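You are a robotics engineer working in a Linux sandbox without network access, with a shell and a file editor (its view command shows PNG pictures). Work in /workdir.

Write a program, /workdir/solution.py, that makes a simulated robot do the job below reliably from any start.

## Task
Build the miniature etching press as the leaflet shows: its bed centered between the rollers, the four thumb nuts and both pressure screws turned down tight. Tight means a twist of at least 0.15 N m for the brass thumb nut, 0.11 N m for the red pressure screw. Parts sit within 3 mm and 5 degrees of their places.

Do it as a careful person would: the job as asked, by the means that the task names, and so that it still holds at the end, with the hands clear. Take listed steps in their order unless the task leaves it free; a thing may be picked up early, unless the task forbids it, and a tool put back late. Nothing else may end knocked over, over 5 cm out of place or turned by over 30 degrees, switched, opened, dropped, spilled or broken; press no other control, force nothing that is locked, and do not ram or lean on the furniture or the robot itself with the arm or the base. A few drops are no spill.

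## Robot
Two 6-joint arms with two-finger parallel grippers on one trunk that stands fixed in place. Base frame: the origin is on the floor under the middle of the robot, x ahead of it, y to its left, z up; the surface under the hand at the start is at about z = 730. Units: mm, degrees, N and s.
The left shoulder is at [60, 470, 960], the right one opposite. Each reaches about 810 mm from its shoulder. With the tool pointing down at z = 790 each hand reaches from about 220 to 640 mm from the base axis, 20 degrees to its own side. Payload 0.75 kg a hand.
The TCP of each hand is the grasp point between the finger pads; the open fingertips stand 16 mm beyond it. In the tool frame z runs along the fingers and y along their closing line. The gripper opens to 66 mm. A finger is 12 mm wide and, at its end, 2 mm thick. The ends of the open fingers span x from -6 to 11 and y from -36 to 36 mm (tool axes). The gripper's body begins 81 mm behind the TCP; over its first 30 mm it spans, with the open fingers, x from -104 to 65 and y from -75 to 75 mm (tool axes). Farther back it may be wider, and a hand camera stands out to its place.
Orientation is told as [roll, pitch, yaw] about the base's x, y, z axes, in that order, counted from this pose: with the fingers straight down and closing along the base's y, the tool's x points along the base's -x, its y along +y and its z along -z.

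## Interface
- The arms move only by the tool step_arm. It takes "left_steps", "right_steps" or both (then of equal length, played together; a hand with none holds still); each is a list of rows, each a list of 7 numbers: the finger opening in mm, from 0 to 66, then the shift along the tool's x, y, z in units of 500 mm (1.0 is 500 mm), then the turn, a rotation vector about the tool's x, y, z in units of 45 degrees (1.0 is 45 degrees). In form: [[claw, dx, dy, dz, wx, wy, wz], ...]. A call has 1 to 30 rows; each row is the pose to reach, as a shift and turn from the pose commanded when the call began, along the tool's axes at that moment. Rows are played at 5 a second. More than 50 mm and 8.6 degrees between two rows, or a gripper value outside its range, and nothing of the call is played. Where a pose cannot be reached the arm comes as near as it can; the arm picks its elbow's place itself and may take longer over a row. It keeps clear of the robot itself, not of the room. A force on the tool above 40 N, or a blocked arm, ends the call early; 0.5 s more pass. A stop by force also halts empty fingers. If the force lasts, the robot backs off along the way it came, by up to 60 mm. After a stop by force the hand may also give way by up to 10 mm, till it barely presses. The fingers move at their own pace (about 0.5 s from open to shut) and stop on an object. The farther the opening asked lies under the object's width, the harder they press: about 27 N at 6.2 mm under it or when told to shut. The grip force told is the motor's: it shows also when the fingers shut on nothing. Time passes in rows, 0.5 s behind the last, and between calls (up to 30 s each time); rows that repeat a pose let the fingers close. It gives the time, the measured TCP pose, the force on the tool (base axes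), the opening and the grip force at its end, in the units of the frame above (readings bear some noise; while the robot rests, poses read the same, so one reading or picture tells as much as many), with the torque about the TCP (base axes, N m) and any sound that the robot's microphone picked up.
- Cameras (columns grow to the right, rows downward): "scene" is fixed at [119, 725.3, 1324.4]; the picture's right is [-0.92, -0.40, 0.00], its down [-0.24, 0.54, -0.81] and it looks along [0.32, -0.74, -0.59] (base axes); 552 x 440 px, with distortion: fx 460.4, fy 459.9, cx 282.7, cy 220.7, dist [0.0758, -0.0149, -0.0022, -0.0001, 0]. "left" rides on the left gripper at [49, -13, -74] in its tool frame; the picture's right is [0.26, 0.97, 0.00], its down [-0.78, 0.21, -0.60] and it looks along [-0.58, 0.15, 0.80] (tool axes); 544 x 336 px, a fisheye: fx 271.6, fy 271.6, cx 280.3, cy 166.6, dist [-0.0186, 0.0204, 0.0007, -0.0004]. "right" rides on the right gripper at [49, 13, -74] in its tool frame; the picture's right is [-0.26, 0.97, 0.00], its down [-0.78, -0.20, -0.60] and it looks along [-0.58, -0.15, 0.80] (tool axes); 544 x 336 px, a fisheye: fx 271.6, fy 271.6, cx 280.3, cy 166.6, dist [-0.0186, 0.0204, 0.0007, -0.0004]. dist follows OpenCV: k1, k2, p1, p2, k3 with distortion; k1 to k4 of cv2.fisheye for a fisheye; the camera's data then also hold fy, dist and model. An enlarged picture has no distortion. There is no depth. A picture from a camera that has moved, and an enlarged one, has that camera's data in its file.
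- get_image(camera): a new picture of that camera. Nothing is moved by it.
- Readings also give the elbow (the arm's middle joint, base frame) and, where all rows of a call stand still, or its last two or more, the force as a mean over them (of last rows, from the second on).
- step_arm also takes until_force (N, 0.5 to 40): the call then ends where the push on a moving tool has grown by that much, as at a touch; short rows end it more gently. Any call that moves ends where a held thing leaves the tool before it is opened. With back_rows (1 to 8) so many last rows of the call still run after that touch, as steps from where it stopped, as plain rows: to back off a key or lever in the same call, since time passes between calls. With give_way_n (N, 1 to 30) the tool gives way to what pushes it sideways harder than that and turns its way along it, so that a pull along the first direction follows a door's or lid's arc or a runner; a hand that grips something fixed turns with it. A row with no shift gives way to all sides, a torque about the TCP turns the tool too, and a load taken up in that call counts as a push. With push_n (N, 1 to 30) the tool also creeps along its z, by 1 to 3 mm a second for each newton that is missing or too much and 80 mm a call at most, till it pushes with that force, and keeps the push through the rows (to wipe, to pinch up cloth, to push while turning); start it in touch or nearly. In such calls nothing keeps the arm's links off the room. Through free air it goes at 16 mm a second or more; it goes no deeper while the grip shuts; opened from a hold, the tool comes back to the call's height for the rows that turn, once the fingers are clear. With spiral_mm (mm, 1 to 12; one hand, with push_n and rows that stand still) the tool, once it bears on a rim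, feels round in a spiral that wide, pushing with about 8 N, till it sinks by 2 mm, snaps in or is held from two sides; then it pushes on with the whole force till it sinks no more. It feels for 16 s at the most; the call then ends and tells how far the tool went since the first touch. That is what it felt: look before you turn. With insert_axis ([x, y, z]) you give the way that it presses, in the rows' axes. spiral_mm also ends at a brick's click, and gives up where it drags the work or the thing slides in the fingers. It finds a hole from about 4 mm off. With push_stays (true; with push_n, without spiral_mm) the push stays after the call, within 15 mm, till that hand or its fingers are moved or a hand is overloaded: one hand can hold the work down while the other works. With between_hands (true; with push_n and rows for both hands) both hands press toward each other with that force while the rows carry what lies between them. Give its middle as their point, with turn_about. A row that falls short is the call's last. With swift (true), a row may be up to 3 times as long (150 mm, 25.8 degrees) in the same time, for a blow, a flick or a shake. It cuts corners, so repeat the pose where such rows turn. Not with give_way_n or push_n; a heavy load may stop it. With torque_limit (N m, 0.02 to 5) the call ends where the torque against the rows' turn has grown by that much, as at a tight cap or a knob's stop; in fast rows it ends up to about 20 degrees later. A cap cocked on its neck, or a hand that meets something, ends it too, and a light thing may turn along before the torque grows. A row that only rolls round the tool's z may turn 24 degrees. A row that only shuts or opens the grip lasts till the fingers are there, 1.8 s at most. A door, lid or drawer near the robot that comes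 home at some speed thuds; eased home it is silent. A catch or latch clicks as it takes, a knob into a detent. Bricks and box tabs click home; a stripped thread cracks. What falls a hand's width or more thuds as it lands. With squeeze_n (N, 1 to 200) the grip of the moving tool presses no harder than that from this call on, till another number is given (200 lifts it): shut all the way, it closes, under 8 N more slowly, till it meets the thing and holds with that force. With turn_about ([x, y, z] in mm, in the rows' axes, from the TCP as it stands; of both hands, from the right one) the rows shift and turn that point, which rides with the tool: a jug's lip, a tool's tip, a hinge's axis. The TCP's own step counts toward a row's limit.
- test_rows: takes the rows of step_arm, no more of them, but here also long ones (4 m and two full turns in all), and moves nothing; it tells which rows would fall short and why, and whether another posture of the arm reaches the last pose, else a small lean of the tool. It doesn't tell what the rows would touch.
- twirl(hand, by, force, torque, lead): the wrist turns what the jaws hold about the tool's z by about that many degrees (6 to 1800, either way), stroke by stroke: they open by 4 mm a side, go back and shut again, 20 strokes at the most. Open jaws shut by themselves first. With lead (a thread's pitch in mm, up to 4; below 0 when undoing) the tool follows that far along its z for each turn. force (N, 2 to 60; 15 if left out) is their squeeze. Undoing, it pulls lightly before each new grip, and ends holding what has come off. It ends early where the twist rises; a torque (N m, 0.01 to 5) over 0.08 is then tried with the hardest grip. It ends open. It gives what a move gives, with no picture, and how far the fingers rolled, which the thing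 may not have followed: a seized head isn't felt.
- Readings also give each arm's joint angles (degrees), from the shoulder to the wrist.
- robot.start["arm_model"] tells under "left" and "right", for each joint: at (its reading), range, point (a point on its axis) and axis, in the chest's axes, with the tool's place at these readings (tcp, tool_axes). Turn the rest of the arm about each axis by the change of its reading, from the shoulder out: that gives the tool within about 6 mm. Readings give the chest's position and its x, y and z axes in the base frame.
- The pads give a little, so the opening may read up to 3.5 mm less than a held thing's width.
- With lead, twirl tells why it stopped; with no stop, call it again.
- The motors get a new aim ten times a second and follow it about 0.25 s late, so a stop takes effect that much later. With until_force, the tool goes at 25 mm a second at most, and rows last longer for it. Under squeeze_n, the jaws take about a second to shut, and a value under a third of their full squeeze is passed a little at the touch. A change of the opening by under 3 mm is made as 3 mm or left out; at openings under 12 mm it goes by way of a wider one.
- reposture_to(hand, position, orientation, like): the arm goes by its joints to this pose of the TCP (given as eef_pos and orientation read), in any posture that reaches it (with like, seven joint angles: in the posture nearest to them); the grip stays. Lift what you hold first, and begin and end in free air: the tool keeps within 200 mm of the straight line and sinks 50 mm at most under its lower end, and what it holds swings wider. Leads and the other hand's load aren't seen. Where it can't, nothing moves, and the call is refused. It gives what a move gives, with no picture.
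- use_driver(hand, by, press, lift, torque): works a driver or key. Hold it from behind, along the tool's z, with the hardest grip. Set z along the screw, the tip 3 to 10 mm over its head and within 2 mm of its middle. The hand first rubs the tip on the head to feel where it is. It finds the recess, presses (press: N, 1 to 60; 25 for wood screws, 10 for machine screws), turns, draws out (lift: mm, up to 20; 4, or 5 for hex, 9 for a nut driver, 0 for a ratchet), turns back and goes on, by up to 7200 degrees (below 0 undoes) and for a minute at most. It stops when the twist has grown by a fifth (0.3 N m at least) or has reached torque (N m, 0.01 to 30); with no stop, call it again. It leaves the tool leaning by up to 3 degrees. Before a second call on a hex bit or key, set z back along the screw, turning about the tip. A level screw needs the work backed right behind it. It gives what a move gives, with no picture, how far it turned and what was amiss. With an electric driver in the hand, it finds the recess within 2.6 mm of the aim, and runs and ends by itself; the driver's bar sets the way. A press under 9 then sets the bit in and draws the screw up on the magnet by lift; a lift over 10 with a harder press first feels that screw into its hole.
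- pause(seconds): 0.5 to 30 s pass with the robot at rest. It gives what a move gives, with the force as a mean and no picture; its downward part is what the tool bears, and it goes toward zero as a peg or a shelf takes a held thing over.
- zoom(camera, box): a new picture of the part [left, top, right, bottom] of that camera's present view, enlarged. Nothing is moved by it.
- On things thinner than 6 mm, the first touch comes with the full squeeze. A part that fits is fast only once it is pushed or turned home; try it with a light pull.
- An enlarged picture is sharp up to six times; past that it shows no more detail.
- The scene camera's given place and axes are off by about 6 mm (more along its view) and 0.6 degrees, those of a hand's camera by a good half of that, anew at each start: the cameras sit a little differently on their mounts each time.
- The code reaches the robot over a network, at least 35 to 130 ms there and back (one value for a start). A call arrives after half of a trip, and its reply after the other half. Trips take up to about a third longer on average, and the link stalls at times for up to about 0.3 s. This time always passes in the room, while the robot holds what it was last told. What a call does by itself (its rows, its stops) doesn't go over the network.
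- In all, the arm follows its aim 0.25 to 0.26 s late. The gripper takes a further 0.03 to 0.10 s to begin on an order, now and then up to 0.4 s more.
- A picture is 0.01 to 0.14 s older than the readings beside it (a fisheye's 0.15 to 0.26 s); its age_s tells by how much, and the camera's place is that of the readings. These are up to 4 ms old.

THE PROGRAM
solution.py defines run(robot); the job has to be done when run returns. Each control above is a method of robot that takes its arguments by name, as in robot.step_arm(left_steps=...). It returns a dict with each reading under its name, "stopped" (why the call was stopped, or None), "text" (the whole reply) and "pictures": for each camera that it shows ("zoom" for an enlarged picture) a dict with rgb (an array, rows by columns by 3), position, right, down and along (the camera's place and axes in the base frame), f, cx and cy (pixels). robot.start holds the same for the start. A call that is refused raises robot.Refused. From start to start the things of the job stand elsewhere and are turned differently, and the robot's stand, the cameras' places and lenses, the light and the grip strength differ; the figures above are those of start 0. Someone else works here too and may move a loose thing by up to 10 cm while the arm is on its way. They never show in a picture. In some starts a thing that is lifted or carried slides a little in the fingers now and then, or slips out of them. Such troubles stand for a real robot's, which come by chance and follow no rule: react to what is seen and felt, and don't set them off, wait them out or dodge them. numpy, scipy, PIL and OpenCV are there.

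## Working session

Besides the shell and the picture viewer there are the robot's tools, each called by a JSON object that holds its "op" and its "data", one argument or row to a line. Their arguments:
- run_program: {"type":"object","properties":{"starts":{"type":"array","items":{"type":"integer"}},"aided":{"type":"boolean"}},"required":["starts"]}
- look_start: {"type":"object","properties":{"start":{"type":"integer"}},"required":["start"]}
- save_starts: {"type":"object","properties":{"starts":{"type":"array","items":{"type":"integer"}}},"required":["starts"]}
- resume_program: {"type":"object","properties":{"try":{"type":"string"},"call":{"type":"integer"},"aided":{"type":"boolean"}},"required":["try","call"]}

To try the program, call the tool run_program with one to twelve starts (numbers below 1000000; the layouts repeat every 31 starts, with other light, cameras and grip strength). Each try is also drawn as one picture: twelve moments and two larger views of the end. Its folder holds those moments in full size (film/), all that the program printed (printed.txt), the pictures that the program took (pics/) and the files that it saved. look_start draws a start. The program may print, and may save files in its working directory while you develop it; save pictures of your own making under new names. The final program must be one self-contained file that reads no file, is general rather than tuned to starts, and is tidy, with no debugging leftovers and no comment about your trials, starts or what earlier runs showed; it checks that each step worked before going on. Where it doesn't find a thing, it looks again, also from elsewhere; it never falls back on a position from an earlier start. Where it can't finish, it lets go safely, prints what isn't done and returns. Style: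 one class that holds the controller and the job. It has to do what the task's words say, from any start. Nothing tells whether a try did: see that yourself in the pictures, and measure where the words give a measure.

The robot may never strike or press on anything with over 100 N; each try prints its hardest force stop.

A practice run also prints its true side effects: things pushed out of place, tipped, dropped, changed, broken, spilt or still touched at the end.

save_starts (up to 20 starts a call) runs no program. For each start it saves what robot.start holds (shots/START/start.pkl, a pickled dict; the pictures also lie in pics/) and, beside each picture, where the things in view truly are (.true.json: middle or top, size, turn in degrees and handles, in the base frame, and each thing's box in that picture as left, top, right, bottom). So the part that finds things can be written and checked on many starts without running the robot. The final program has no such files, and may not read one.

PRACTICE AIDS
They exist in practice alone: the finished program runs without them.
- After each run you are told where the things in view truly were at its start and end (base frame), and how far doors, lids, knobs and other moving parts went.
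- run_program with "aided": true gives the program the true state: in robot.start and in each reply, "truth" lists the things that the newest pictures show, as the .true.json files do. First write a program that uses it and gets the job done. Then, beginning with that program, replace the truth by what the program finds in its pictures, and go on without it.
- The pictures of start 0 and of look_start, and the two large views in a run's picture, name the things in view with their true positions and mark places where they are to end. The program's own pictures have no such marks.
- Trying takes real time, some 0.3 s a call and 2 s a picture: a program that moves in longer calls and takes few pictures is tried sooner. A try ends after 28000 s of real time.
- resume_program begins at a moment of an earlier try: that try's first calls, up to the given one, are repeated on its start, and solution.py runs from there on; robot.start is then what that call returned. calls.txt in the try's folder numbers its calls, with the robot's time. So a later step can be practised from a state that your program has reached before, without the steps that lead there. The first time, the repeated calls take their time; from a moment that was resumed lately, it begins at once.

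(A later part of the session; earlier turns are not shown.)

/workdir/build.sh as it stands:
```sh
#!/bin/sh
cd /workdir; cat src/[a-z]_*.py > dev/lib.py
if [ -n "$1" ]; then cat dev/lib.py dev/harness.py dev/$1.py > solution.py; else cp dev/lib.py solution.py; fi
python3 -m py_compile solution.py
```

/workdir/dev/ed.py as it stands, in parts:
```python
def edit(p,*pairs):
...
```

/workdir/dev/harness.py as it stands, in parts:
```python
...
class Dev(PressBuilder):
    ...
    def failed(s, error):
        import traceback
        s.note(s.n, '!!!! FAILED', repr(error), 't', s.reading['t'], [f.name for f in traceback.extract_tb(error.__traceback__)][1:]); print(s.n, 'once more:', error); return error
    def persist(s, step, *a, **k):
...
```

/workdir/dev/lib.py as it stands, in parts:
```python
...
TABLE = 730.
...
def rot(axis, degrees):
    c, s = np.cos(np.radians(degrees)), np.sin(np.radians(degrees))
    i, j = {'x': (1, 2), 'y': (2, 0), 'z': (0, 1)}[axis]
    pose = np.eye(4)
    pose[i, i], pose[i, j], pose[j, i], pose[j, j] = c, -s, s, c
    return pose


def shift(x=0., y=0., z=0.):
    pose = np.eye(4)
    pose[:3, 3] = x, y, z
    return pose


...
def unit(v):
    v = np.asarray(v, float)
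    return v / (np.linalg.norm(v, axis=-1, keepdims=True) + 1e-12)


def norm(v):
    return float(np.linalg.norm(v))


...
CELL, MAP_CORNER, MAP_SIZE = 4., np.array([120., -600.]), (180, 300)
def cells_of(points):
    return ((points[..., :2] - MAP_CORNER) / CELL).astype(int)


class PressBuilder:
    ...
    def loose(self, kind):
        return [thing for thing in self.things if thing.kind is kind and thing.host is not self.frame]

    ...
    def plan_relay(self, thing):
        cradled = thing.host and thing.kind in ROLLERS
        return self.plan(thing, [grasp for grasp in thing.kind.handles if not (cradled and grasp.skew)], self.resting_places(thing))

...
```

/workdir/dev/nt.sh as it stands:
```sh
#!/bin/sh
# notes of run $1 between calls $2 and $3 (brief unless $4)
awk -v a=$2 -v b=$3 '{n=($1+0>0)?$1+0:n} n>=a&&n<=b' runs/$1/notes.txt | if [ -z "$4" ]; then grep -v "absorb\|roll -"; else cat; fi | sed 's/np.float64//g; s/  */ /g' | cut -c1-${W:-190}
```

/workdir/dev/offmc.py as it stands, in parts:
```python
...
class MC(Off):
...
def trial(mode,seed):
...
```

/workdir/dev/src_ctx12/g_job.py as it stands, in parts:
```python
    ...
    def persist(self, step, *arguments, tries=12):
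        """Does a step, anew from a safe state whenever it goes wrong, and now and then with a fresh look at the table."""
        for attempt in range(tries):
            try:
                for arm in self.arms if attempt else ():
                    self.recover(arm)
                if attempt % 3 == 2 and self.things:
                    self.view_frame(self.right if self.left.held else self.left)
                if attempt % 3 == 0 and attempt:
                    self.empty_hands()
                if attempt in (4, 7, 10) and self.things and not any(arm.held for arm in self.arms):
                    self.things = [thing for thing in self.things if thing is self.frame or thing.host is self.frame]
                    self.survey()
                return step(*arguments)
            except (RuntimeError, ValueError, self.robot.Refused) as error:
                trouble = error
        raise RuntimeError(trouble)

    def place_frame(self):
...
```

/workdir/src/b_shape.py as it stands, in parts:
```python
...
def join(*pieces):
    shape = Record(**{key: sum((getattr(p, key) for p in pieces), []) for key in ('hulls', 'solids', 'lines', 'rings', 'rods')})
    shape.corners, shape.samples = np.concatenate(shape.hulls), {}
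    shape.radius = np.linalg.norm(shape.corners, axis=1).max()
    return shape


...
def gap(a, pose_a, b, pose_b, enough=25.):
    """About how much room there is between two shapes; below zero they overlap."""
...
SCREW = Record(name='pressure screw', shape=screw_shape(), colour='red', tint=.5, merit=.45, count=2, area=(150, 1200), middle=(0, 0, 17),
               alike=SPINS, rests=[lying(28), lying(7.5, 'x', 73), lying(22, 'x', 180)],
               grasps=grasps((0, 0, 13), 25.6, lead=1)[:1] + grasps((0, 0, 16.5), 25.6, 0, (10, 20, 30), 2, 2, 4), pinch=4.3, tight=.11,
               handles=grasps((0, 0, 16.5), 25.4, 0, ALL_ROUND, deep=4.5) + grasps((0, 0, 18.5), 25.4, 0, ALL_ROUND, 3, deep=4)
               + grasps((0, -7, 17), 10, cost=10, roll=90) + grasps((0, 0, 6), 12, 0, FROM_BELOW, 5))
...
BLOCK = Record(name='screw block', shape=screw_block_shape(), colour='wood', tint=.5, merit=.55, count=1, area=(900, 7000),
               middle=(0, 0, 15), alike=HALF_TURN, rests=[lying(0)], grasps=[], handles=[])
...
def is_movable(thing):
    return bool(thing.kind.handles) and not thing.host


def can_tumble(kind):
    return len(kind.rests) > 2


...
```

```bash
cd /workdir/dev; cat > t_block.py <<'E'
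import sys; A=sys.argv[1:]; sys.argv=sys.argv[:1]
from offmc import *
from collections import Counter
C=Counter()
class Probe(MC):
    def lay(s,seat):
        for _ in range(2):
            kind=seat.kind; t=s.loose(kind)[s.rng.integers(len(s.loose(kind)))]
            if not can_tumble(kind): break
            old=t.pose; i=max(s.rng.integers(len(kind.rests)),kind is SCREW); d=s.rng.normal(size=2)*(22 if s.rng.random()<.7 else 55)
            if kind is SCREW: d=d+unit(d)*25
            R=rot('z',s.rng.uniform(0,360))@kind.rests[i]; best=None
            for u in np.linspace(0,1,30):
                p=shift(*old[:2,3]+d*u,TABLE)@R
                if all(gap(kind.shape,p,o.kind.shape,o.pose,3)>.3 for o in s.things if o is not t and norm((o.pose-p)[:2,3])<200): best=p
                elif best is not None: break
            if best is None: continue
            c=cells_of(best[:3,3])
            t.pose=best
            if not ((c>=0).all() and (c<MAP_SIZE).all() and s.bare[c[0],c[1]]): r='off'
            elif s.plan_relay(t).cost<np.inf: r='ok'
            else:
                all_=s.things; near=[o for o in all_ if o is not t and o.host is not s.frame and norm((o.pose-best)[:2,3])<250 and gap(kind.shape,best,o.kind.shape,o.pose,45)<40]
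                s.things=[o for o in all_ if not (is_movable(o) and any(o is x for x in near))]
                if s.plan_relay(t).cost<np.inf: r='movable'
                else:
                    s.things=[t,*s.loose(BLOCK)][:1]; r='fixed '+','.join(o.kind.name for o in near if not is_movable(o)) if s.plan_relay(t).cost<np.inf else 'reach'
                s.things=all_
            C[r.split()[0]]+=1
            if r!='ok': print(kind.name,i,best[:2,3].round(),r,flush=True)
            t.pose=old
        super().lay(seat)
import offmc; offmc.MC=Probe
for seed in range(int(A[0]),int(A[1])): offmc.trial('plain',seed); print(seed,dict(C),flush=True)
E
(timeout 560 python3 t_block.py 0 15 > /tmp/b0.txt 2>&1 &); timeout 560 python3 t_block.py 15 30 > /tmp/b1.txt 2>&1; sleep 5; cat /tmp/b0.txt /tmp/b1.txt
```

```text
thumb nut 1 [348. -87.] fixed frame
thumb nut 1 [ 259. -291.] off
0 {'ok': 20, 'fixed': 1, 'off': 1}
1 {'ok': 44, 'fixed': 1, 'off': 1}
2 {'ok': 67, 'fixed': 1, 'off': 1}
3 {'ok': 90, 'fixed': 1, 'off': 1}
thumb nut 2 [ 191. -244.] reach
thumb nut 1 [ 207. -221.] reach
thumb nut 2 [ 183. -239.] reach
thumb nut 2 [ 186. -235.] reach
4 {'ok': 109, 'fixed': 1, 'off': 1, 'reach': 4}
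lower bearing 1 [702. 282.] off
lower bearing 3 [710. 271.] off
upper bearing 0 [158. 279.] off
5 {'ok': 129, 'fixed': 1, 'off': 4, 'reach': 4}
6 {'ok': 152, 'fixed': 1, 'off': 4, 'reach': 4}
7 {'ok': 176, 'fixed': 1, 'off': 4, 'reach': 4}
thumb nut 1 [ 444. -294.] fixed screw block
8 {'ok': 197, 'fixed': 2, 'off': 4, 'reach': 4}
thumb nut 2 [ 463. -245.] fixed screw block
9 {'ok': 220, 'fixed': 3, 'off': 4, 'reach': 4}
10 {'ok': 242, 'fixed': 3, 'off': 4, 'reach': 4}
11 {'ok': 266, 'fixed': 3, 'off': 4, 'reach': 4}
bridge 2 [655. 316.] off
thumb nut 3 [ 194. -282.] reach
12 {'ok': 287, 'fixed': 3, 'off': 5, 'reach': 5}
lower bearing 2 [638. -21.] reach
13 {'ok': 310, 'fixed': 3, 'off': 5, 'reach': 6}
lower bearing 2 [673. 283.] off
lower bearing 3 [728. 306.] off
lower bearing 2 [683. 310.] off
thumb nut 1 [ 216. -179.] reach
14 {'ok': 330, 'fixed': 3, 'off': 8, 'reach': 7}
lower bearing 0 [700. 326.] off
bridge 2 [731. 471.] off
15 {'ok': 21, 'off': 2}
16 {'ok': 43, 'off': 2}
17 {'ok': 65, 'off': 2}
18 {'ok': 87, 'off': 2}
19 {'ok': 111, 'off': 2}
upper bearing 2 [644. 124.] reach
20 {'ok': 134, 'off': 2, 'reach': 1}
thumb nut 2 [ 253. -159.] movable
thumb nut 2 [ 156. -221.] off
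21 {'ok': 156, 'off': 3, 'reach': 1, 'movable': 1}
thumb nut 2 [205. -18.] fixed frame
22 {'ok': 178, 'off': 3, 'reach': 1, 'movable': 1, 'fixed': 1}
upper bearing 1 [665. 162.] reach
23 {'ok': 201, 'off': 3, 'reach': 2, 'movable': 1, 'fixed': 1}
24 {'ok': 225, 'off': 3, 'reach': 2, 'movable': 1, 'fixed': 1}
25 {'ok': 249, 'off': 3, 'reach': 2, 'movable': 1, 'fixed': 1}
lower bearing 3 [684. 324.] off
lower bearing 0 [694. 367.] off
26 {'ok': 271, 'off': 5, 'reach': 2, 'movable': 1, 'fixed': 1}
27 {'ok': 293, 'off': 5, 'reach': 2, 'movable': 1, 'fixed': 1}
bridge 1 [683. 327.] reach
thumb nut 3 [ 292. -203.] off
thumb nut 0 [ 317. -133.] off
28 {'ok': 313, 'off': 7, 'reach': 3, 'movable': 1, 'fixed': 1}
thumb nut 2 [ 502. -132.] fixed roller rest
thumb nut 3 [351. -86.] fixed frame
29 {'ok': 333, 'off': 7, 'reach': 3, 'movable': 1, 'fixed': 3}
```

```bash
cd /workdir; python3 - <<'E'
exec(open('dev/ed.py').read())
edit('src/g_job.py',
('''                trouble = error
''','''                trouble = error
                print('Setback: %s.' % error)
'''))
edit('dev/harness.py',("; print(s.n, 'once more:', error); return error","; return error"))
E
./build.sh full
```

```text
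(no output)
```

{"op": "run_program", "data": {
  "starts": [186,187,188,189,190,191,192,194,196,197,198,199],
  "aided": true
}}

```text
start 186: the program ran to its end; ended at 811 s after 612 calls; force stops 0; side effects: none; picture: runs/064_start186/film.png
truly, at the start (base frame, mm): handwheel roller middle [567.0, -181.0, 755.0], turned -78.0 degrees; miniature press bed middle [524.0, 153.0, 734.0], turned -96.0 degrees; plain steel roller middle [631.0, -158.0, 755.0], turned -78.0 degrees; brass lower bearing middle [387.0, -49.0, 739.0], turned -52.0 degrees; black upper bearing middle [461.0, 235.0, 741.0], turned 49.0 degrees; press bridge middle [509.0, 374.0, 736.0], turned 41.0 degrees; brass lower bearing middle [623.0, 229.0, 739.0], turned 142.0 degrees; black upper bearing middle [547.0, 238.0, 741.0], turned -111.0 degrees; press bridge middle [366.0, 377.0, 736.0], turned -75.0 degrees; brass thumb nut middle [458.0, -86.0, 737.0], turned -87.0 degrees; brass thumb nut middle [347.0, -113.0, 737.0], turned -63.0 degrees; red pressure screw middle [482.0, -220.0, 758.0], turned -107.0 degrees; brass thumb nut middle [388.0, -219.0, 737.0], turned -67.0 degrees; brass thumb nut middle [333.0, -214.0, 737.0], turned -107.0 degrees; red pressure screw middle [468.0, -270.0, 758.0], turned -107.0 degrees; screw block middle [475.0, -245.0, 741.0], turned -107.0 degrees
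truly, at the end (base frame, mm): handwheel roller middle [606.0, -168.0, 755.0], turned -79.0 degrees; miniature press bed middle [524.0, 153.0, 734.0], turned -96.0 degrees; plain steel roller middle [632.0, -157.0, 755.0], turned -78.0 degrees; brass lower bearing middle [329.0, -59.0, 756.0], turned -86.0 degrees; black upper bearing middle [461.0, 235.0, 741.0], turned 49.0 degrees; press bridge middle [509.0, 374.0, 736.0], turned 41.0 degrees; brass lower bearing middle [323.0, 25.0, 756.0], turned -86.0 degrees; black upper bearing middle [547.0, 238.0, 741.0], turned -111.0 degrees; press bridge middle [366.0, 377.0, 736.0], turned -75.0 degrees; brass thumb nut middle [458.0, -86.0, 737.0], turned -87.0 degrees; brass thumb nut middle [347.0, -113.0, 737.0], turned -63.0 degrees; red pressure screw middle [482.0, -220.0, 758.0], turned -107.0 degrees; brass thumb nut middle [388.0, -219.0, 737.0], turned -67.0 degrees; brass thumb nut middle [333.0, -214.0, 737.0], turned -107.0 degrees; screw block middle [475.0, -245.0, 741.0], turned -107.0 degrees
309 STOP step_arm stopped in row 3 (right hand): the held thing left the tool; the commanded pose is now the measured one
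Setback: stopped in row 3 (right hand): the held thing left the tool; the commanded pose is now the measured one.
Setback: the handwheel roller is out of reach.
Setback: the handwheel roller is out of reach.
Setback: the handwheel roller is out of reach.
Setback: the handwheel roller is out of reach.
Setback: the handwheel roller is out of reach.
Setback: the handwheel roller is out of reach.
Setback: the handwheel roller is out of reach.
Setback: the handwheel roller is out of reach.
Setback: the handwheel roller is out of reach.
Setback: the handwheel roller is out of reach.
Setback: the handwheel roller is out of reach.
Stopped: the handwheel roller is out of reach. Not done: put in the handwheel roller; put in the bed; put in the plain roller; put in the upper bearing; check the plain roller; put in the upper bearing; put in the bridge; put in the bridge; check the bed; turn down a thumb nut; turn down a thumb nut; turn down a thumb nut; turn down a thumb nut; turn down a pressure screw; turn down a pressure screw.

start 187: the program ran to its end; ended at 1757 s after 1132 calls; force stops 0; side effects: none; picture: runs/064_start187/film.png
truly, at the start (base frame, mm): handwheel roller middle [582.0, -178.0, 755.0], turned -82.0 degrees; miniature press bed middle [537.0, 205.0, 734.0], turned -84.0 degrees; plain steel roller middle [648.0, -158.0, 755.0], turned -82.0 degrees; brass lower bearing middle [529.0, 379.0, 739.0], turned -123.0 degrees; black upper bearing middle [406.0, 282.0, 741.0], turned -50.0 degrees; press bridge middle [560.0, 136.0, 736.0], turned -88.0 degrees; brass lower bearing middle [387.0, 208.0, 739.0], turned 127.0 degrees; black upper bearing middle [739.0, 252.0, 741.0], turned 33.0 degrees; press bridge middle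 [659.0, 422.0, 736.0], turned -19.0 degrees; brass thumb nut middle [429.0, -98.0, 737.0], turned -74.0 degrees; brass thumb nut middle [388.0, -21.0, 737.0], turned -91.0 degrees; red pressure screw middle [490.0, -243.0, 758.0], turned -95.0 degrees; brass thumb nut middle [371.0, -202.0, 737.0], turned -99.0 degrees; brass thumb nut middle [503.0, -137.0, 737.0], turned -103.0 degrees; red pressure screw middle [485.0, -294.0, 758.0], turned -95.0 degrees; screw block middle [488.0, -269.0, 741.0], turned -95.0 degrees
truly, at the end (base frame, mm): handwheel roller middle [307.0, -32.0, 758.0], turned -86.0 degrees; miniature press bed middle [306.0, -23.0, 776.0], turned -87.0 degrees; plain steel roller middle [306.0, -23.0, 792.0], turned -86.0 degrees; brass lower bearing middle [304.0, 20.0, 756.0], turned -86.0 degrees; black upper bearing middle [309.0, -65.0, 796.0], turned 94.0 degrees; press bridge middle [308.0, -64.0, 817.0], turned -86.0 degrees; black upper bearing middle [303.0, 19.0, 796.0], turned -86.0 degrees; press bridge middle [302.0, 19.0, 817.0], turned 93.0 degrees; brass thumb nut middle [333.0, 21.0, 828.0], turned 86.0 degrees; brass thumb nut middle [338.0, -62.0, 828.0], turned -34.0 degrees; red pressure screw middle [302.0, 19.0, 830.0], turned 153.0 degrees; brass thumb nut middle [278.0, -66.0, 827.0], turned -88.0 degrees; brass thumb nut middle [273.0, 18.0, 827.0], turned 174.0 degrees; red pressure screw middle [308.0, -64.0, 830.0], turned -15.0 degrees; screw block middle [488.0, -268.0, 741.0], turned -94.0 degrees

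start 188: the program ran to its end; ended at 1664 s after 1063 calls; force stops 0; side effects: none; picture: runs/064_start188/film.png
truly, at the start (base frame, mm): handwheel roller middle [479.0, -266.0, 755.0], turned -80.0 degrees; miniature press bed middle [483.0, 119.0, 734.0], turned -97.0 degrees; plain steel roller middle [544.0, -244.0, 755.0], turned -80.0 degrees; brass lower bearing middle [427.0, 202.0, 739.0], turned 143.0 degrees; black upper bearing middle [582.0, 249.0, 741.0], turned -118.0 degrees; press bridge middle [310.0, -46.0, 736.0], turned -52.0 degrees; brass lower bearing middle [308.0, 102.0, 739.0], turned -155.0 degrees; black upper bearing middle [637.0, 230.0, 741.0], turned 53.0 degrees; press bridge middle [511.0, 324.0, 736.0], turned 50.0 degrees; brass thumb nut middle [321.0, -177.0, 737.0], turned -97.0 degrees; brass thumb nut middle [346.0, -254.0, 737.0], turned -89.0 degrees; red pressure screw middle [522.0, -380.0, 758.0], turned -82.0 degrees; brass thumb nut middle [346.0, -307.0, 737.0], turned -69.0 degrees; brass thumb nut middle [272.0, -365.0, 737.0], turned 101.0 degrees; red pressure screw middle [528.0, -432.0, 758.0], turned -82.0 degrees; miniature press frame middle [465.0, -70.0, 782.0], turned -90.0 degrees
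truly, at the end (base frame, mm): handwheel roller middle [315.0, -36.0, 760.0], turned -93.0 degrees; miniature press bed middle [315.0, -24.0, 777.0], turned -92.0 degrees; plain steel roller middle [315.0, -25.0, 794.0], turned -92.0 degrees; brass lower bearing middle [316.0, 17.0, 757.0], turned 87.0 degrees; black upper bearing middle [313.0, -67.0, 797.0], turned -92.0 degrees; press bridge middle [314.0, -67.0, 818.0], turned -92.0 degrees; brass lower bearing middle [313.0, -67.0, 757.0], turned -93.0 degrees; black upper bearing middle [316.0, 17.0, 797.0], turned 88.0 degrees; press bridge middle [317.0, 16.0, 818.0], turned 88.0 degrees; brass thumb nut middle [346.0, 16.0, 829.0], turned 75.0 degrees; brass thumb nut middle [286.0, 18.0, 829.0], turned 155.0 degrees; red pressure screw middle [317.0, 16.0, 831.0], turned 169.0 degrees; brass thumb nut middle [283.0, -66.0, 829.0], turned -58.0 degrees; brass thumb nut middle [343.0, -68.0, 829.0], turned -179.0 degrees; red pressure screw middle [314.0, -67.0, 831.0], turned 8.0 degrees; screw block middle [525.0, -406.0, 741.0], turned -83.0 degrees
Setback: the bridge is not where it was.
Setback: the bridge is not where it was.

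start 189: the program ran to its end; ended at 1736 s after 1142 calls; force stops 0; side effects: none; picture: runs/064_start189/film.png
truly, at the start (base frame, mm): handwheel roller middle [587.0, -328.0, 755.0], turned -85.0 degrees; miniature press bed middle [570.0, 10.0, 734.0], turned -83.0 degrees; plain steel roller middle [654.0, -312.0, 755.0], turned -85.0 degrees; brass lower bearing middle [425.0, 84.0, 739.0], turned 142.0 degrees; black upper bearing middle [363.0, 18.0, 741.0], turned -45.0 degrees; press bridge middle [406.0, 170.0, 736.0], turned 113.0 degrees; brass lower bearing middle [339.0, 243.0, 739.0], turned 71.0 degrees; black upper bearing middle [486.0, 189.0, 741.0], turned -148.0 degrees; press bridge middle [627.0, 130.0, 736.0], turned 7.0 degrees; brass thumb nut middle [492.0, -292.0, 737.0], turned -121.0 degrees; brass thumb nut middle [518.0, -334.0, 737.0], turned -106.0 degrees; red pressure screw middle [492.0, -431.0, 758.0], turned -99.0 degrees; brass thumb nut middle [368.0, -335.0, 737.0], turned -69.0 degrees; brass thumb nut middle [378.0, -430.0, 737.0], turned -61.0 degrees; red pressure screw middle [483.0, -482.0, 758.0], turned -99.0 degrees; screw block middle [488.0, -456.0, 741.0], turned -99.0 degrees
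truly, at the end (base frame, mm): handwheel roller middle [330.0, -24.0, 759.0], turned -92.0 degrees; miniature press bed middle [330.0, -13.0, 776.0], turned -92.0 degrees; plain steel roller middle [329.0, -13.0, 793.0], turned -92.0 degrees; brass lower bearing middle [329.0, -55.0, 756.0], turned -92.0 degrees; black upper bearing middle [331.0, 28.0, 796.0], turned 88.0 degrees; press bridge middle [329.0, -55.0, 817.0], turned 88.0 degrees; brass lower bearing middle [331.0, 29.0, 756.0], turned 88.0 degrees; black upper bearing middle [328.0, -56.0, 796.0], turned -92.0 degrees; press bridge middle [330.0, 28.0, 817.0], turned -92.0 degrees; brass thumb nut middle [361.0, 28.0, 828.0], turned 26.0 degrees; brass thumb nut middle [298.0, -54.0, 827.0], turned -77.0 degrees; red pressure screw middle [330.0, 28.0, 830.0], turned 165.0 degrees; brass thumb nut middle [301.0, 29.0, 827.0], turned -161.0 degrees; brass thumb nut middle [358.0, -56.0, 828.0], turned 43.0 degrees; red pressure screw middle [328.0, -55.0, 830.0], turned -14.0 degrees; screw block middle [488.0, -456.0, 741.0], turned -99.0 degrees
Setback: the lower bearing is not where it was.

start 190: the program ran to its end; ended at 1633 s after 1035 calls; force stops 0; side effects: none; picture: runs/064_start190/film.png
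truly, at the start (base frame, mm): handwheel roller middle [406.0, -129.0, 755.0], turned -123.0 degrees; miniature press bed middle [385.0, 214.0, 734.0], turned -59.0 degrees; plain steel roller middle [469.0, -157.0, 755.0], turned -123.0 degrees; brass lower bearing middle [368.0, 325.0, 739.0], turned -176.0 degrees; black upper bearing middle [525.0, 357.0, 741.0], turned 113.0 degrees; press bridge middle [229.0, 309.0, 736.0], turned 101.0 degrees; brass lower bearing middle [563.0, 248.0, 739.0], turned 159.0 degrees; black upper bearing middle [268.0, 374.0, 741.0], turned 120.0 degrees; press bridge middle [562.0, 87.0, 736.0], turned -3.0 degrees; brass thumb nut middle [227.0, -67.0, 737.0], turned -114.0 degrees; brass thumb nut middle [312.0, -106.0, 737.0], turned 97.0 degrees; red pressure screw middle [458.0, -303.0, 758.0], turned -118.0 degrees; brass thumb nut middle [258.0, -143.0, 737.0], turned -107.0 degrees; brass thumb nut middle [209.0, -239.0, 737.0], turned -91.0 degrees; red pressure screw middle [433.0, -349.0, 758.0], turned -118.0 degrees; miniature press frame middle [415.0, 30.0, 782.0], turned -90.0 degrees
truly, at the end (base frame, mm): handwheel roller middle [310.0, -18.0, 760.0], turned -86.0 degrees; miniature press bed middle [310.0, -9.0, 777.0], turned 94.0 degrees; plain steel roller middle [310.0, -8.0, 794.0], turned -86.0 degrees; brass lower bearing middle [306.0, 33.0, 757.0], turned -86.0 degrees; black upper bearing middle [313.0, -50.0, 797.0], turned 94.0 degrees; press bridge middle [312.0, -50.0, 818.0], turned -86.0 degrees; brass lower bearing middle [313.0, -50.0, 757.0], turned 94.0 degrees; black upper bearing middle [307.0, 33.0, 797.0], turned 94.0 degrees; press bridge middle [307.0, 33.0, 818.0], turned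 -86.0 degrees; brass thumb nut middle [343.0, -48.0, 829.0], turned -155.0 degrees; brass thumb nut middle [337.0, 36.0, 829.0], turned -151.0 degrees; red pressure screw middle [307.0, 33.0, 831.0], turned 142.0 degrees; brass thumb nut middle [277.0, 31.0, 829.0], turned 157.0 degrees; brass thumb nut middle [283.0, -52.0, 829.0], turned 138.0 degrees; red pressure screw middle [312.0, -50.0, 831.0], turned -42.0 degrees; screw block middle [446.0, -326.0, 741.0], turned -118.0 degrees
Setback: the upper bearing is not where it was.
Setback: there is no room for the fingers.

start 191: the program ran to its end; ended at 1625 s after 1078 calls; force stops 0; side effects: none; picture: runs/064_start191/film.png
truly, at the start (base frame, mm): handwheel roller middle [513.0, -127.0, 755.0], turned -85.0 degrees; miniature press bed middle [485.0, 263.0, 734.0], turned -87.0 degrees; plain steel roller middle [580.0, -111.0, 755.0], turned -85.0 degrees; brass lower bearing middle [320.0, 248.0, 739.0], turned -75.0 degrees; black upper bearing middle [315.0, 191.0, 741.0], turned 168.0 degrees; press bridge middle [462.0, 406.0, 736.0], turned -91.0 degrees; brass lower bearing middle [716.0, 293.0, 739.0], turned -24.0 degrees; black upper bearing middle [268.0, 264.0, 741.0], turned 30.0 degrees; press bridge middle [573.0, 346.0, 736.0], turned 120.0 degrees; brass thumb nut middle [363.0, -53.0, 737.0], turned -129.0 degrees; brass thumb nut middle [283.0, -79.0, 737.0], turned -77.0 degrees; red pressure screw middle [434.0, -236.0, 758.0], turned -99.0 degrees; brass thumb nut middle [324.0, -166.0, 737.0], turned -5.0 degrees; brass thumb nut middle [366.0, -112.0, 737.0], turned -97.0 degrees; red pressure screw middle [426.0, -288.0, 758.0], turned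 -99.0 degrees; miniature press frame middle [465.0, 80.0, 782.0], turned -90.0 degrees
truly, at the end (base frame, mm): handwheel roller middle [316.0, -26.0, 760.0], turned -85.0 degrees; miniature press bed middle [315.0, -17.0, 777.0], turned -85.0 degrees; plain steel roller middle [315.0, -17.0, 794.0], turned -85.0 degrees; brass lower bearing middle [319.0, -58.0, 757.0], turned 95.0 degrees; black upper bearing middle [319.0, -58.0, 797.0], turned 95.0 degrees; press bridge middle [311.0, 25.0, 818.0], turned -85.0 degrees; brass lower bearing middle [312.0, 26.0, 757.0], turned 95.0 degrees; black upper bearing middle [312.0, 25.0, 797.0], turned 95.0 degrees; press bridge middle [319.0, -58.0, 818.0], turned 96.0 degrees; brass thumb nut middle [289.0, -61.0, 829.0], turned -127.0 degrees; brass thumb nut middle [349.0, -55.0, 829.0], turned -32.0 degrees; red pressure screw middle [311.0, 25.0, 831.0], turned 154.0 degrees; brass thumb nut middle [282.0, 23.0, 829.0], turned -103.0 degrees; brass thumb nut middle [342.0, 28.0, 829.0], turned 59.0 degrees; red pressure screw middle [319.0, -58.0, 831.0], turned -36.0 degrees; screw block middle [431.0, -263.0, 741.0], turned -98.0 degrees
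Setback: the bed is not where it was.
839 STOP step_arm stopped in row 8 (right hand): the held thing left the tool; the commanded pose is now the measured one
Setback: stopped in row 8 (right hand): the held thing left the tool; the commanded pose is now the measured one.

start 192: the program ran to its end; ended at 1582 s after 1023 calls; force stops 0; side effects: none; picture: runs/064_start192/film.png
truly, at the start (base frame, mm): handwheel roller middle [499.0, -160.0, 755.0], turned -73.0 degrees; miniature press bed middle [516.0, 176.0, 734.0], turned -87.0 degrees; plain steel roller middle [562.0, -131.0, 755.0], turned -73.0 degrees; brass lower bearing middle [341.0, 293.0, 739.0], turned -61.0 degrees; black upper bearing middle [412.0, 298.0, 741.0], turned -156.0 degrees; press bridge middle [311.0, 165.0, 736.0], turned 37.0 degrees; brass lower bearing middle [643.0, 247.0, 739.0], turned 33.0 degrees; black upper bearing middle [486.0, 252.0, 741.0], turned 166.0 degrees; press bridge middle [580.0, 302.0, 736.0], turned 28.0 degrees; brass thumb nut middle [315.0, -29.0, 737.0], turned -109.0 degrees; brass thumb nut middle [387.0, -121.0, 737.0], turned -62.0 degrees; red pressure screw middle [480.0, -271.0, 758.0], turned -83.0 degrees; brass thumb nut middle [325.0, -183.0, 737.0], turned -81.0 degrees; brass thumb nut middle [411.0, -297.0, 737.0], turned -70.0 degrees; red pressure screw middle [487.0, -323.0, 758.0], turned -83.0 degrees; miniature press frame middle [515.0, 30.0, 782.0], turned -90.0 degrees
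truly, at the end (base frame, mm): handwheel roller middle [312.0, -30.0, 759.0], turned -86.0 degrees; miniature press bed middle [311.0, -21.0, 776.0], turned -86.0 degrees; plain steel roller middle [311.0, -20.0, 792.0], turned -86.0 degrees; black upper bearing middle [308.0, 21.0, 796.0], turned -86.0 degrees; press bridge middle [313.0, -62.0, 817.0], turned 94.0 degrees; brass lower bearing middle [309.0, 21.0, 756.0], turned 94.0 degrees; black upper bearing middle [314.0, -63.0, 796.0], turned 94.0 degrees; press bridge middle [307.0, 22.0, 817.0], turned 94.0 degrees; brass thumb nut middle [343.0, -60.0, 828.0], turned -77.0 degrees; brass thumb nut middle [338.0, 24.0, 828.0], turned 84.0 degrees; red pressure screw middle [307.0, 22.0, 830.0], turned 157.0 degrees; brass thumb nut middle [278.0, 20.0, 827.0], turned -179.0 degrees; brass thumb nut middle [284.0, -64.0, 827.0], turned -51.0 degrees; red pressure screw middle [313.0, -62.0, 830.0], turned -7.0 degrees; screw block middle [484.0, -297.0, 741.0], turned -84.0 degrees; roller rest middle [528.0, -139.0, 743.0], turned -73.0 degrees

start 194: the program ran to its end; ended at 1891 s after 1188 calls; force stops 0; side effects: none; picture: runs/064_start194/film.png
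truly, at the start (base frame, mm): handwheel roller middle [524.0, -133.0, 755.0], turned -88.0 degrees; miniature press bed middle [466.0, 239.0, 734.0], turned -93.0 degrees; plain steel roller middle [591.0, -120.0, 755.0], turned -88.0 degrees; brass lower bearing middle [617.0, 170.0, 739.0], turned 59.0 degrees; black upper bearing middle [533.0, -29.0, 741.0], turned -113.0 degrees; press bridge middle [318.0, 46.0, 736.0], turned 176.0 degrees; brass lower bearing middle [324.0, 130.0, 739.0], turned -28.0 degrees; black upper bearing middle [324.0, 269.0, 741.0], turned -85.0 degrees; press bridge middle [426.0, 365.0, 736.0], turned -91.0 degrees; brass thumb nut middle [436.0, -44.0, 737.0], turned -107.0 degrees; brass thumb nut middle [301.0, -67.0, 737.0], turned -100.0 degrees; red pressure screw middle [467.0, -263.0, 758.0], turned -60.0 degrees; brass thumb nut middle [448.0, -142.0, 737.0], turned -78.0 degrees; brass thumb nut middle [392.0, -210.0, 737.0], turned -102.0 degrees; red pressure screw middle [493.0, -308.0, 758.0], turned -60.0 degrees; miniature press frame middle [465.0, 80.0, 782.0], turned -90.0 degrees
truly, at the end (base frame, mm): handwheel roller middle [313.0, -20.0, 760.0], turned -86.0 degrees; miniature press bed middle [312.0, -12.0, 777.0], turned -86.0 degrees; plain steel roller middle [314.0, -12.0, 794.0], turned -86.0 degrees; brass lower bearing middle [310.0, 31.0, 757.0], turned 94.0 degrees; black upper bearing middle [310.0, 30.0, 797.0], turned 94.0 degrees; press bridge middle [310.0, 31.0, 818.0], turned -86.0 degrees; brass lower bearing middle [316.0, -53.0, 757.0], turned 94.0 degrees; black upper bearing middle [316.0, -53.0, 797.0], turned -86.0 degrees; press bridge middle [316.0, -53.0, 818.0], turned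 -86.0 degrees; brass thumb nut middle [340.0, 33.0, 829.0], turned 96.0 degrees; brass thumb nut middle [346.0, -51.0, 829.0], turned -58.0 degrees; red pressure screw middle [310.0, 31.0, 831.0], turned -179.0 degrees; brass thumb nut middle [280.0, 28.0, 829.0], turned -173.0 degrees; screw block middle [480.0, -285.0, 741.0], turned -60.0 degrees
Setback: the lower bearing is not where it was.

start 196: the program ran to its end; ended at 1575 s after 1041 calls; force stops 0; side effects: none; picture: runs/064_start196/film.png
truly, at the start (base frame, mm): handwheel roller middle [500.0, -240.0, 755.0], turned -99.0 degrees; miniature press bed middle [507.0, 84.0, 734.0], turned -81.0 degrees; plain steel roller middle [569.0, -241.0, 755.0], turned -99.0 degrees; brass lower bearing middle [309.0, -88.0, 739.0], turned -121.0 degrees; black upper bearing middle [661.0, 258.0, 741.0], turned 45.0 degrees; press bridge middle [328.0, 42.0, 736.0], turned -149.0 degrees; brass lower bearing middle [397.0, 311.0, 739.0], turned 174.0 degrees; black upper bearing middle [350.0, 117.0, 741.0], turned 113.0 degrees; press bridge middle [572.0, 222.0, 736.0], turned -87.0 degrees; brass thumb nut middle [417.0, -241.0, 737.0], turned -23.0 degrees; brass thumb nut middle [303.0, -169.0, 737.0], turned -81.0 degrees; red pressure screw middle [428.0, -370.0, 758.0], turned -71.0 degrees; brass thumb nut middle [299.0, -272.0, 737.0], turned -106.0 degrees; brass thumb nut middle [349.0, -250.0, 737.0], turned -114.0 degrees; red pressure screw middle [445.0, -419.0, 758.0], turned -71.0 degrees; screw block middle [437.0, -394.0, 741.0], turned -71.0 degrees
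truly, at the end (base frame, mm): handwheel roller middle [307.0, -25.0, 760.0], turned -93.0 degrees; miniature press bed middle [307.0, -14.0, 777.0], turned -93.0 degrees; plain steel roller middle [308.0, -14.0, 794.0], turned -93.0 degrees; black upper bearing middle [310.0, 27.0, 797.0], turned 87.0 degrees; press bridge middle [310.0, 27.0, 818.0], turned -94.0 degrees; brass lower bearing middle [310.0, 27.0, 757.0], turned -93.0 degrees; black upper bearing middle [305.0, -56.0, 797.0], turned 87.0 degrees; press bridge middle [305.0, -57.0, 818.0], turned -93.0 degrees; brass thumb nut middle [280.0, 29.0, 829.0], turned -113.0 degrees; brass thumb nut middle [340.0, 26.0, 829.0], turned 75.0 degrees; red pressure screw middle [310.0, 27.0, 831.0], turned -177.0 degrees; brass thumb nut middle [335.0, -58.0, 829.0], turned -41.0 degrees; brass thumb nut middle [275.0, -55.0, 829.0], turned -99.0 degrees; red pressure screw middle [305.0, -57.0, 831.0], turned 12.0 degrees; screw block middle [437.0, -394.0, 741.0], turned -71.0 degrees; roller rest middle [534.0, -233.0, 743.0], turned -99.0 degrees

start 197: the program ran to its end; ended at 1707 s after 1070 calls; force stops 0; side effects: none; picture: runs/064_start197/film.png
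truly, at the start (base frame, mm): handwheel roller middle [486.0, -211.0, 755.0], turned -65.0 degrees; miniature press bed middle [441.0, 117.0, 734.0], turned -77.0 degrees; plain steel roller middle [543.0, -173.0, 755.0], turned -65.0 degrees; brass lower bearing middle [519.0, 220.0, 739.0], turned -112.0 degrees; black upper bearing middle [349.0, -10.0, 741.0], turned 155.0 degrees; press bridge middle [520.0, 429.0, 736.0], turned 176.0 degrees; brass lower bearing middle [603.0, 187.0, 739.0], turned 153.0 degrees; black upper bearing middle [381.0, -66.0, 741.0], turned -31.0 degrees; press bridge middle [334.0, 307.0, 736.0], turned 28.0 degrees; brass thumb nut middle [401.0, -158.0, 737.0], turned -71.0 degrees; brass thumb nut middle [331.0, -118.0, 737.0], turned -99.0 degrees; red pressure screw middle [502.0, -352.0, 758.0], turned -118.0 degrees; brass thumb nut middle [314.0, -201.0, 737.0], turned -64.0 degrees; brass thumb nut middle [417.0, -314.0, 737.0], turned -74.0 degrees; red pressure screw middle [477.0, -398.0, 758.0], turned -118.0 degrees; roller rest middle [511.0, -186.0, 743.0], turned -65.0 degrees
truly, at the end (base frame, mm): handwheel roller middle [313.0, -34.0, 759.0], turned -90.0 degrees; miniature press bed middle [313.0, -25.0, 776.0], turned -90.0 degrees; plain steel roller middle [312.0, -24.0, 792.0], turned -90.0 degrees; brass lower bearing middle [313.0, -67.0, 756.0], turned -90.0 degrees; black upper bearing middle [312.0, 17.0, 796.0], turned 90.0 degrees; press bridge middle [312.0, 17.0, 817.0], turned -90.0 degrees; brass lower bearing middle [313.0, 17.0, 756.0], turned -90.0 degrees; black upper bearing middle [312.0, -67.0, 796.0], turned -90.0 degrees; press bridge middle [313.0, -67.0, 817.0], turned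 90.0 degrees; brass thumb nut middle [282.0, 17.0, 827.0], turned -171.0 degrees; brass thumb nut middle [342.0, 17.0, 828.0], turned 15.0 degrees; red pressure screw middle [312.0, 17.0, 830.0], turned 131.0 degrees; brass thumb nut middle [282.0, -67.0, 827.0], turned -61.0 degrees; red pressure screw middle [313.0, -67.0, 830.0], turned -47.0 degrees; screw block middle [490.0, -375.0, 741.0], turned -118.0 degrees; roller rest middle [511.0, -186.0, 743.0], turned -66.0 degrees
Setback: the bed is not where it was.
856 STOP step_arm stopped in row 8 (right hand): the held thing left the tool; the commanded pose is now the measured one
Setback: stopped in row 8 (right hand): the held thing left the tool; the commanded pose is now the measured one.

start 198: the program ran to its end; ended at 1762 s after 1122 calls; force stops 0; side effects: none; picture: runs/064_start198/film.png
truly, at the start (base frame, mm): handwheel roller middle [445.0, -213.0, 755.0], turned -106.0 degrees; miniature press bed middle [440.0, 131.0, 734.0], turned 79.0 degrees; plain steel roller middle [513.0, -222.0, 755.0], turned -106.0 degrees; brass lower bearing middle [238.0, -39.0, 739.0], turned 57.0 degrees; black upper bearing middle [526.0, 234.0, 741.0], turned 110.0 degrees; press bridge middle [655.0, 303.0, 736.0], turned 73.0 degrees; brass lower bearing middle [271.0, 84.0, 739.0], turned -20.0 degrees; black upper bearing middle [450.0, 285.0, 741.0], turned 51.0 degrees; press bridge middle [316.0, 212.0, 736.0], turned 86.0 degrees; brass thumb nut middle [284.0, -121.0, 737.0], turned -82.0 degrees; brass thumb nut middle [219.0, -87.0, 737.0], turned 15.0 degrees; red pressure screw middle [451.0, -373.0, 758.0], turned -75.0 degrees; brass thumb nut middle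 [371.0, -185.0, 737.0], turned -57.0 degrees; brass thumb nut middle [314.0, -246.0, 737.0], turned 39.0 degrees; red pressure screw middle [464.0, -424.0, 758.0], turned -75.0 degrees; miniature press frame middle [415.0, -20.0, 782.0], turned -90.0 degrees
truly, at the end (base frame, mm): handwheel roller middle [311.0, -32.0, 760.0], turned -93.0 degrees; miniature press bed middle [310.0, -22.0, 777.0], turned 87.0 degrees; plain steel roller middle [310.0, -23.0, 794.0], turned -93.0 degrees; black upper bearing middle [308.0, -65.0, 797.0], turned 87.0 degrees; press bridge middle [314.0, 19.0, 818.0], turned 87.0 degrees; brass lower bearing middle [314.0, 19.0, 757.0], turned 87.0 degrees; black upper bearing middle [313.0, 19.0, 797.0], turned 87.0 degrees; press bridge middle [309.0, -64.0, 818.0], turned 87.0 degrees; brass thumb nut middle [343.0, 18.0, 829.0], turned 67.0 degrees; brass thumb nut middle [339.0, -66.0, 829.0], turned -62.0 degrees; red pressure screw middle [314.0, 19.0, 831.0], turned -179.0 degrees; brass thumb nut middle [283.0, 21.0, 829.0], turned -165.0 degrees; brass thumb nut middle [279.0, -63.0, 829.0], turned 40.0 degrees; red pressure screw middle [309.0, -64.0, 831.0], turned 12.0 degrees; screw block middle [458.0, -399.0, 741.0], turned -75.0 degrees; roller rest middle [482.0, -211.0, 743.0], turned -106.0 degrees
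Setback: there is no room for the fingers.
Setback: a pose was out of reach.
Setback: the lower bearing is not where it was.
856 STOP step_arm stopped in row 3 (right hand): the held thing left the tool; the commanded pose is now the measured one

start 199: the program ran to its end; ended at 1637 s after 1064 calls; force stops 0; side effects: none; picture: runs/064_start199/film.png
truly, at the start (base frame, mm): handwheel roller middle [459.0, -204.0, 755.0], turned -81.0 degrees; miniature press bed middle [440.0, 115.0, 734.0], turned -90.0 degrees; plain steel roller middle [525.0, -183.0, 755.0], turned -81.0 degrees; brass lower bearing middle [374.0, 266.0, 739.0], turned 42.0 degrees; black upper bearing middle [447.0, 375.0, 741.0], turned 12.0 degrees; press bridge middle [323.0, 229.0, 736.0], turned 12.0 degrees; brass lower bearing middle [546.0, -9.0, 739.0], turned -133.0 degrees; black upper bearing middle [554.0, 221.0, 741.0], turned 172.0 degrees; press bridge middle [270.0, 90.0, 736.0], turned 87.0 degrees; brass thumb nut middle [224.0, -71.0, 737.0], turned -78.0 degrees; brass thumb nut middle [305.0, -124.0, 737.0], turned -121.0 degrees; red pressure screw middle [475.0, -340.0, 758.0], turned -53.0 degrees; brass thumb nut middle [236.0, -123.0, 737.0], turned -121.0 degrees; brass thumb nut middle [366.0, -371.0, 737.0], turned -116.0 degrees; red pressure screw middle [506.0, -382.0, 758.0], turned -53.0 degrees; roller rest middle [490.0, -186.0, 743.0], turned -81.0 degrees
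truly, at the end (base frame, mm): handwheel roller middle [309.0, -29.0, 760.0], turned -93.0 degrees; miniature press bed middle [309.0, -20.0, 777.0], turned -93.0 degrees; plain steel roller middle [310.0, -19.0, 794.0], turned -93.0 degrees; black upper bearing middle [311.0, 22.0, 797.0], turned 88.0 degrees; press bridge middle [307.0, -61.0, 818.0], turned 87.0 degrees; brass lower bearing middle [311.0, 22.0, 757.0], turned 87.0 degrees; black upper bearing middle [307.0, -62.0, 797.0], turned -93.0 degrees; press bridge middle [311.0, 21.0, 818.0], turned -93.0 degrees; brass thumb nut middle [277.0, -61.0, 829.0], turned 153.0 degrees; brass thumb nut middle [341.0, 20.0, 829.0], turned 17.0 degrees; red pressure screw middle [311.0, 21.0, 831.0], turned -162.0 degrees; brass thumb nut middle [281.0, 23.0, 829.0], turned 3.0 degrees; brass thumb nut middle [337.0, -63.0, 829.0], turned -24.0 degrees; red pressure screw middle [307.0, -61.0, 831.0], turned 17.0 degrees; screw block middle [490.0, -361.0, 741.0], turned -54.0 degrees; roller rest middle [489.0, -187.0, 743.0], turned -81.0 degrees
```

```bash
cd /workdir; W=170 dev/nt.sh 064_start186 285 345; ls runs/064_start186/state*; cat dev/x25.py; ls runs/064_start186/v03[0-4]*
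```

```text
285 see frame s0.87 n351 t0.90 b0.00 [ 1.31 -0.94 1.58 -0.18 -0.25 -0.07]
286 see_seated True s0.82 lower bearing [-1.09 43.12 25.29] tilt 1.3
286 seated 1 lower bearing [-1.09 1.12 -1.61] 1.4 TRUE [-0.1 42.1 26. ]
286 ==== MARK lay lower bearing t 376.3
286 -- take right handwheel roller [ 574.1 -166.29 755. ] cost 0.3 tilt 10 t 376.3
292 see roller rest s0.73 n461 t0.83 b0.05 [-3.86 -1.9 1.06 0.88 1.78 -0.14]
294 hop err [-0.59 2.07 -2.34] [-0.05 -0.12 -0.08] droop [0.17 0.86 0.05 0.12 0.5 0.03]
295 see roller rest s0.71 n566 t0.82 b0.07 [ 1.03 -0.03 -0.41 0.9 1.21 -0.16]
296 hop err [-0.86 -1.41 -0.88] [0.07 0.09 0.22] droop [0.14 0.68 0.53 0.04 0.19 0.19]
297 see roller rest s0.70 n574 t0.81 b0.07 [-0.06 -0.06 -1.08 0.97 1.4 0.14]
298 hop err [-0.98 1.71 0.28] [ 0.13 0.17 -0.26] droop [ 0.31 0.64 0.58 -0.13 0.15 0.28]
299 see roller rest s0.72 n559 t0.82 b0.07 [ 0.31 -0. 0.54 0.65 1.36 -0.05]
300 hop err [1.61 0.74 3.02] [ 0.33 -0.26 -0.34] droop [ 0.26 0.55 0.42 -0.03 0.16 -0.03]
301 see roller rest s0.69 n563 t0.82 b0.07 [-0.32 -0.06 0.33 0.64 1.47 0.14]
302 hop err [1.53 0.12 2.65] [ 0.2 -0.04 0.17] droop [ 0.23 0.51 0.18 -0.03 0.31 0.03]
303 see roller rest s0.70 n566 t0.82 b0.07 [-0.15 0.1 -0.07 0.64 1.28 -0.02]
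305 sink 24.6 short 0.1 moved [ 0.02 -0.47 -24.53] F [0.3, 0.7, 2.7]
307 rise 40 [-3.49 -0.41 31.82]
308 held handwheel s0.88 n169 change [ 0.26 0.31 -1.11 0.45 0. 0.02] pos [-1.68 -0.26 11.92] w 25.3
308 -- insert right handwheel roller [ 0. 0. 29.6] t 414.5
309 STOP stopped in row 3 (right hand): the held thing left the tool; the commanded pose is now the measured one
309 SOUND heard: thud
309 !!!! FAILED RuntimeError('stopped in row 3 (right hand): the held thing left the tool; the commanded pose is now the measured one') t 417.0 ['lay', 'insert', 'insert'
312 rise 7 [ 0.79 -0.75 15.46]
318 see roller rest s0.69 n458 t0.92 b0.01 [-0.4 2.68 4.78 1.67 0.69 0.66]
319 see screw block s0.94 n64 t0.92 b0.02 [-4.66 -1.06 -0.34 0.13 0.66 0.57]
320 see handwheel roller s0.51 n84 t0.00 b0.00 [ 4.12 6.92 2.1 0.11 -2.39 -178.55]
320 see handwheel roller s0.76 n67 t0.18 b0.09 [ 6.08 7.97 -2.82 0.54 -0.02 -1.57]
320 see handwheel roller s0.78 n71 t0.17 b0.01 [ 6.3 -11.95 -3.55 -0.3 0.01 -2.15]
320 see handwheel roller s0.51 n78 t0.05 b0.18 [ 0.06 -10.02 -0.25 -0.24 0. 2.65]
320 see handwheel roller s0.83 n62 t0.19 b0.02 [-8.25 4.67 -6.36 0.93 0. -1.46]
320 see handwheel roller s0.81 n64 t0.20 b0.02 [ -8.18 -11.42 -6.54 0.43 -0.02 -1.8 ]
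320 see handwheel roller s0.52 n59 t0.00 b0.27 [-1.4 -9.75 -3.17 0.36 -0. 1.37]
320 see handwheel roller s0.57 n44 t0.00 b0.00 [13.04 7.54 8.44 0.1 0.1 88.94]
320 see handwheel roller s0.52 n49 t0.00 b0.00 [ 8.16 -10.06 3.84 0.14 0.17 99.02]
320 see handwheel roller s0.72 n30 t0.00 b0.17 [ 11.77 -1.42 9.99 7.83 0.14 -112. ]
324 see roller rest s0.68 n520 t0.83 b0.04 [-1.63 -0.91 0.23 0.64 1.83 0.01]
324 !!!! FAILED RuntimeError('the handwheel roller is out of reach') t 433.4 ['lay', 'fetch', 'relay']
327 rise 14 [-0.68 -0.17 15.09]
332 see frame s0.89 n732 t0.93 b0.00 [-4.85 2.21 -3.12 0.52 0.11 7.85]
337 see roller rest s0.68 n615 t0.84 b0.04 [ 0.17 -0.11 0.47 0.86 1.86 0.04]
337 !!!! FAILED RuntimeError('the handwheel roller is out of reach') t 451.9 ['lay', 'fetch', 'relay']
340 rise 2 [0.35 0.18 5.8 ]
343 see roller rest s0.68 n625 t0.83 b0.05 [0.02 0.25 0.01 0.59 1.6 0.08]
343 !!!! FAILED RuntimeError('the handwheel roller is out of reach') t 459.0 ['lay', 'fetch', 'relay']
runs/064_start186/state_175.pkl
runs/064_start186/state_225.pkl
runs/064_start186/state_286.pkl
runs/064_start186/state_39.pkl
runs/064_start186/state_608.pkl
runs/064_start186/state_612.pkl
runs/064_start186/state_91.pkl
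def run(robot):
    s=Dev(robot,'061_start4/state_2222')
    try:
        s.persist(s.screw_on, SCREWED[-1])
    finally: s.save()
runs/064_start186/v0301.jpg
runs/064_start186/v0303.jpg
runs/064_start186/v0308.jpg
runs/064_start186/v0318.jpg
runs/064_start186/v0319.jpg
runs/064_start186/v0320.jpg
runs/064_start186/v0324.jpg
runs/064_start186/v0332.jpg
runs/064_start186/v0337.jpg
runs/064_start186/v0343.jpg
```

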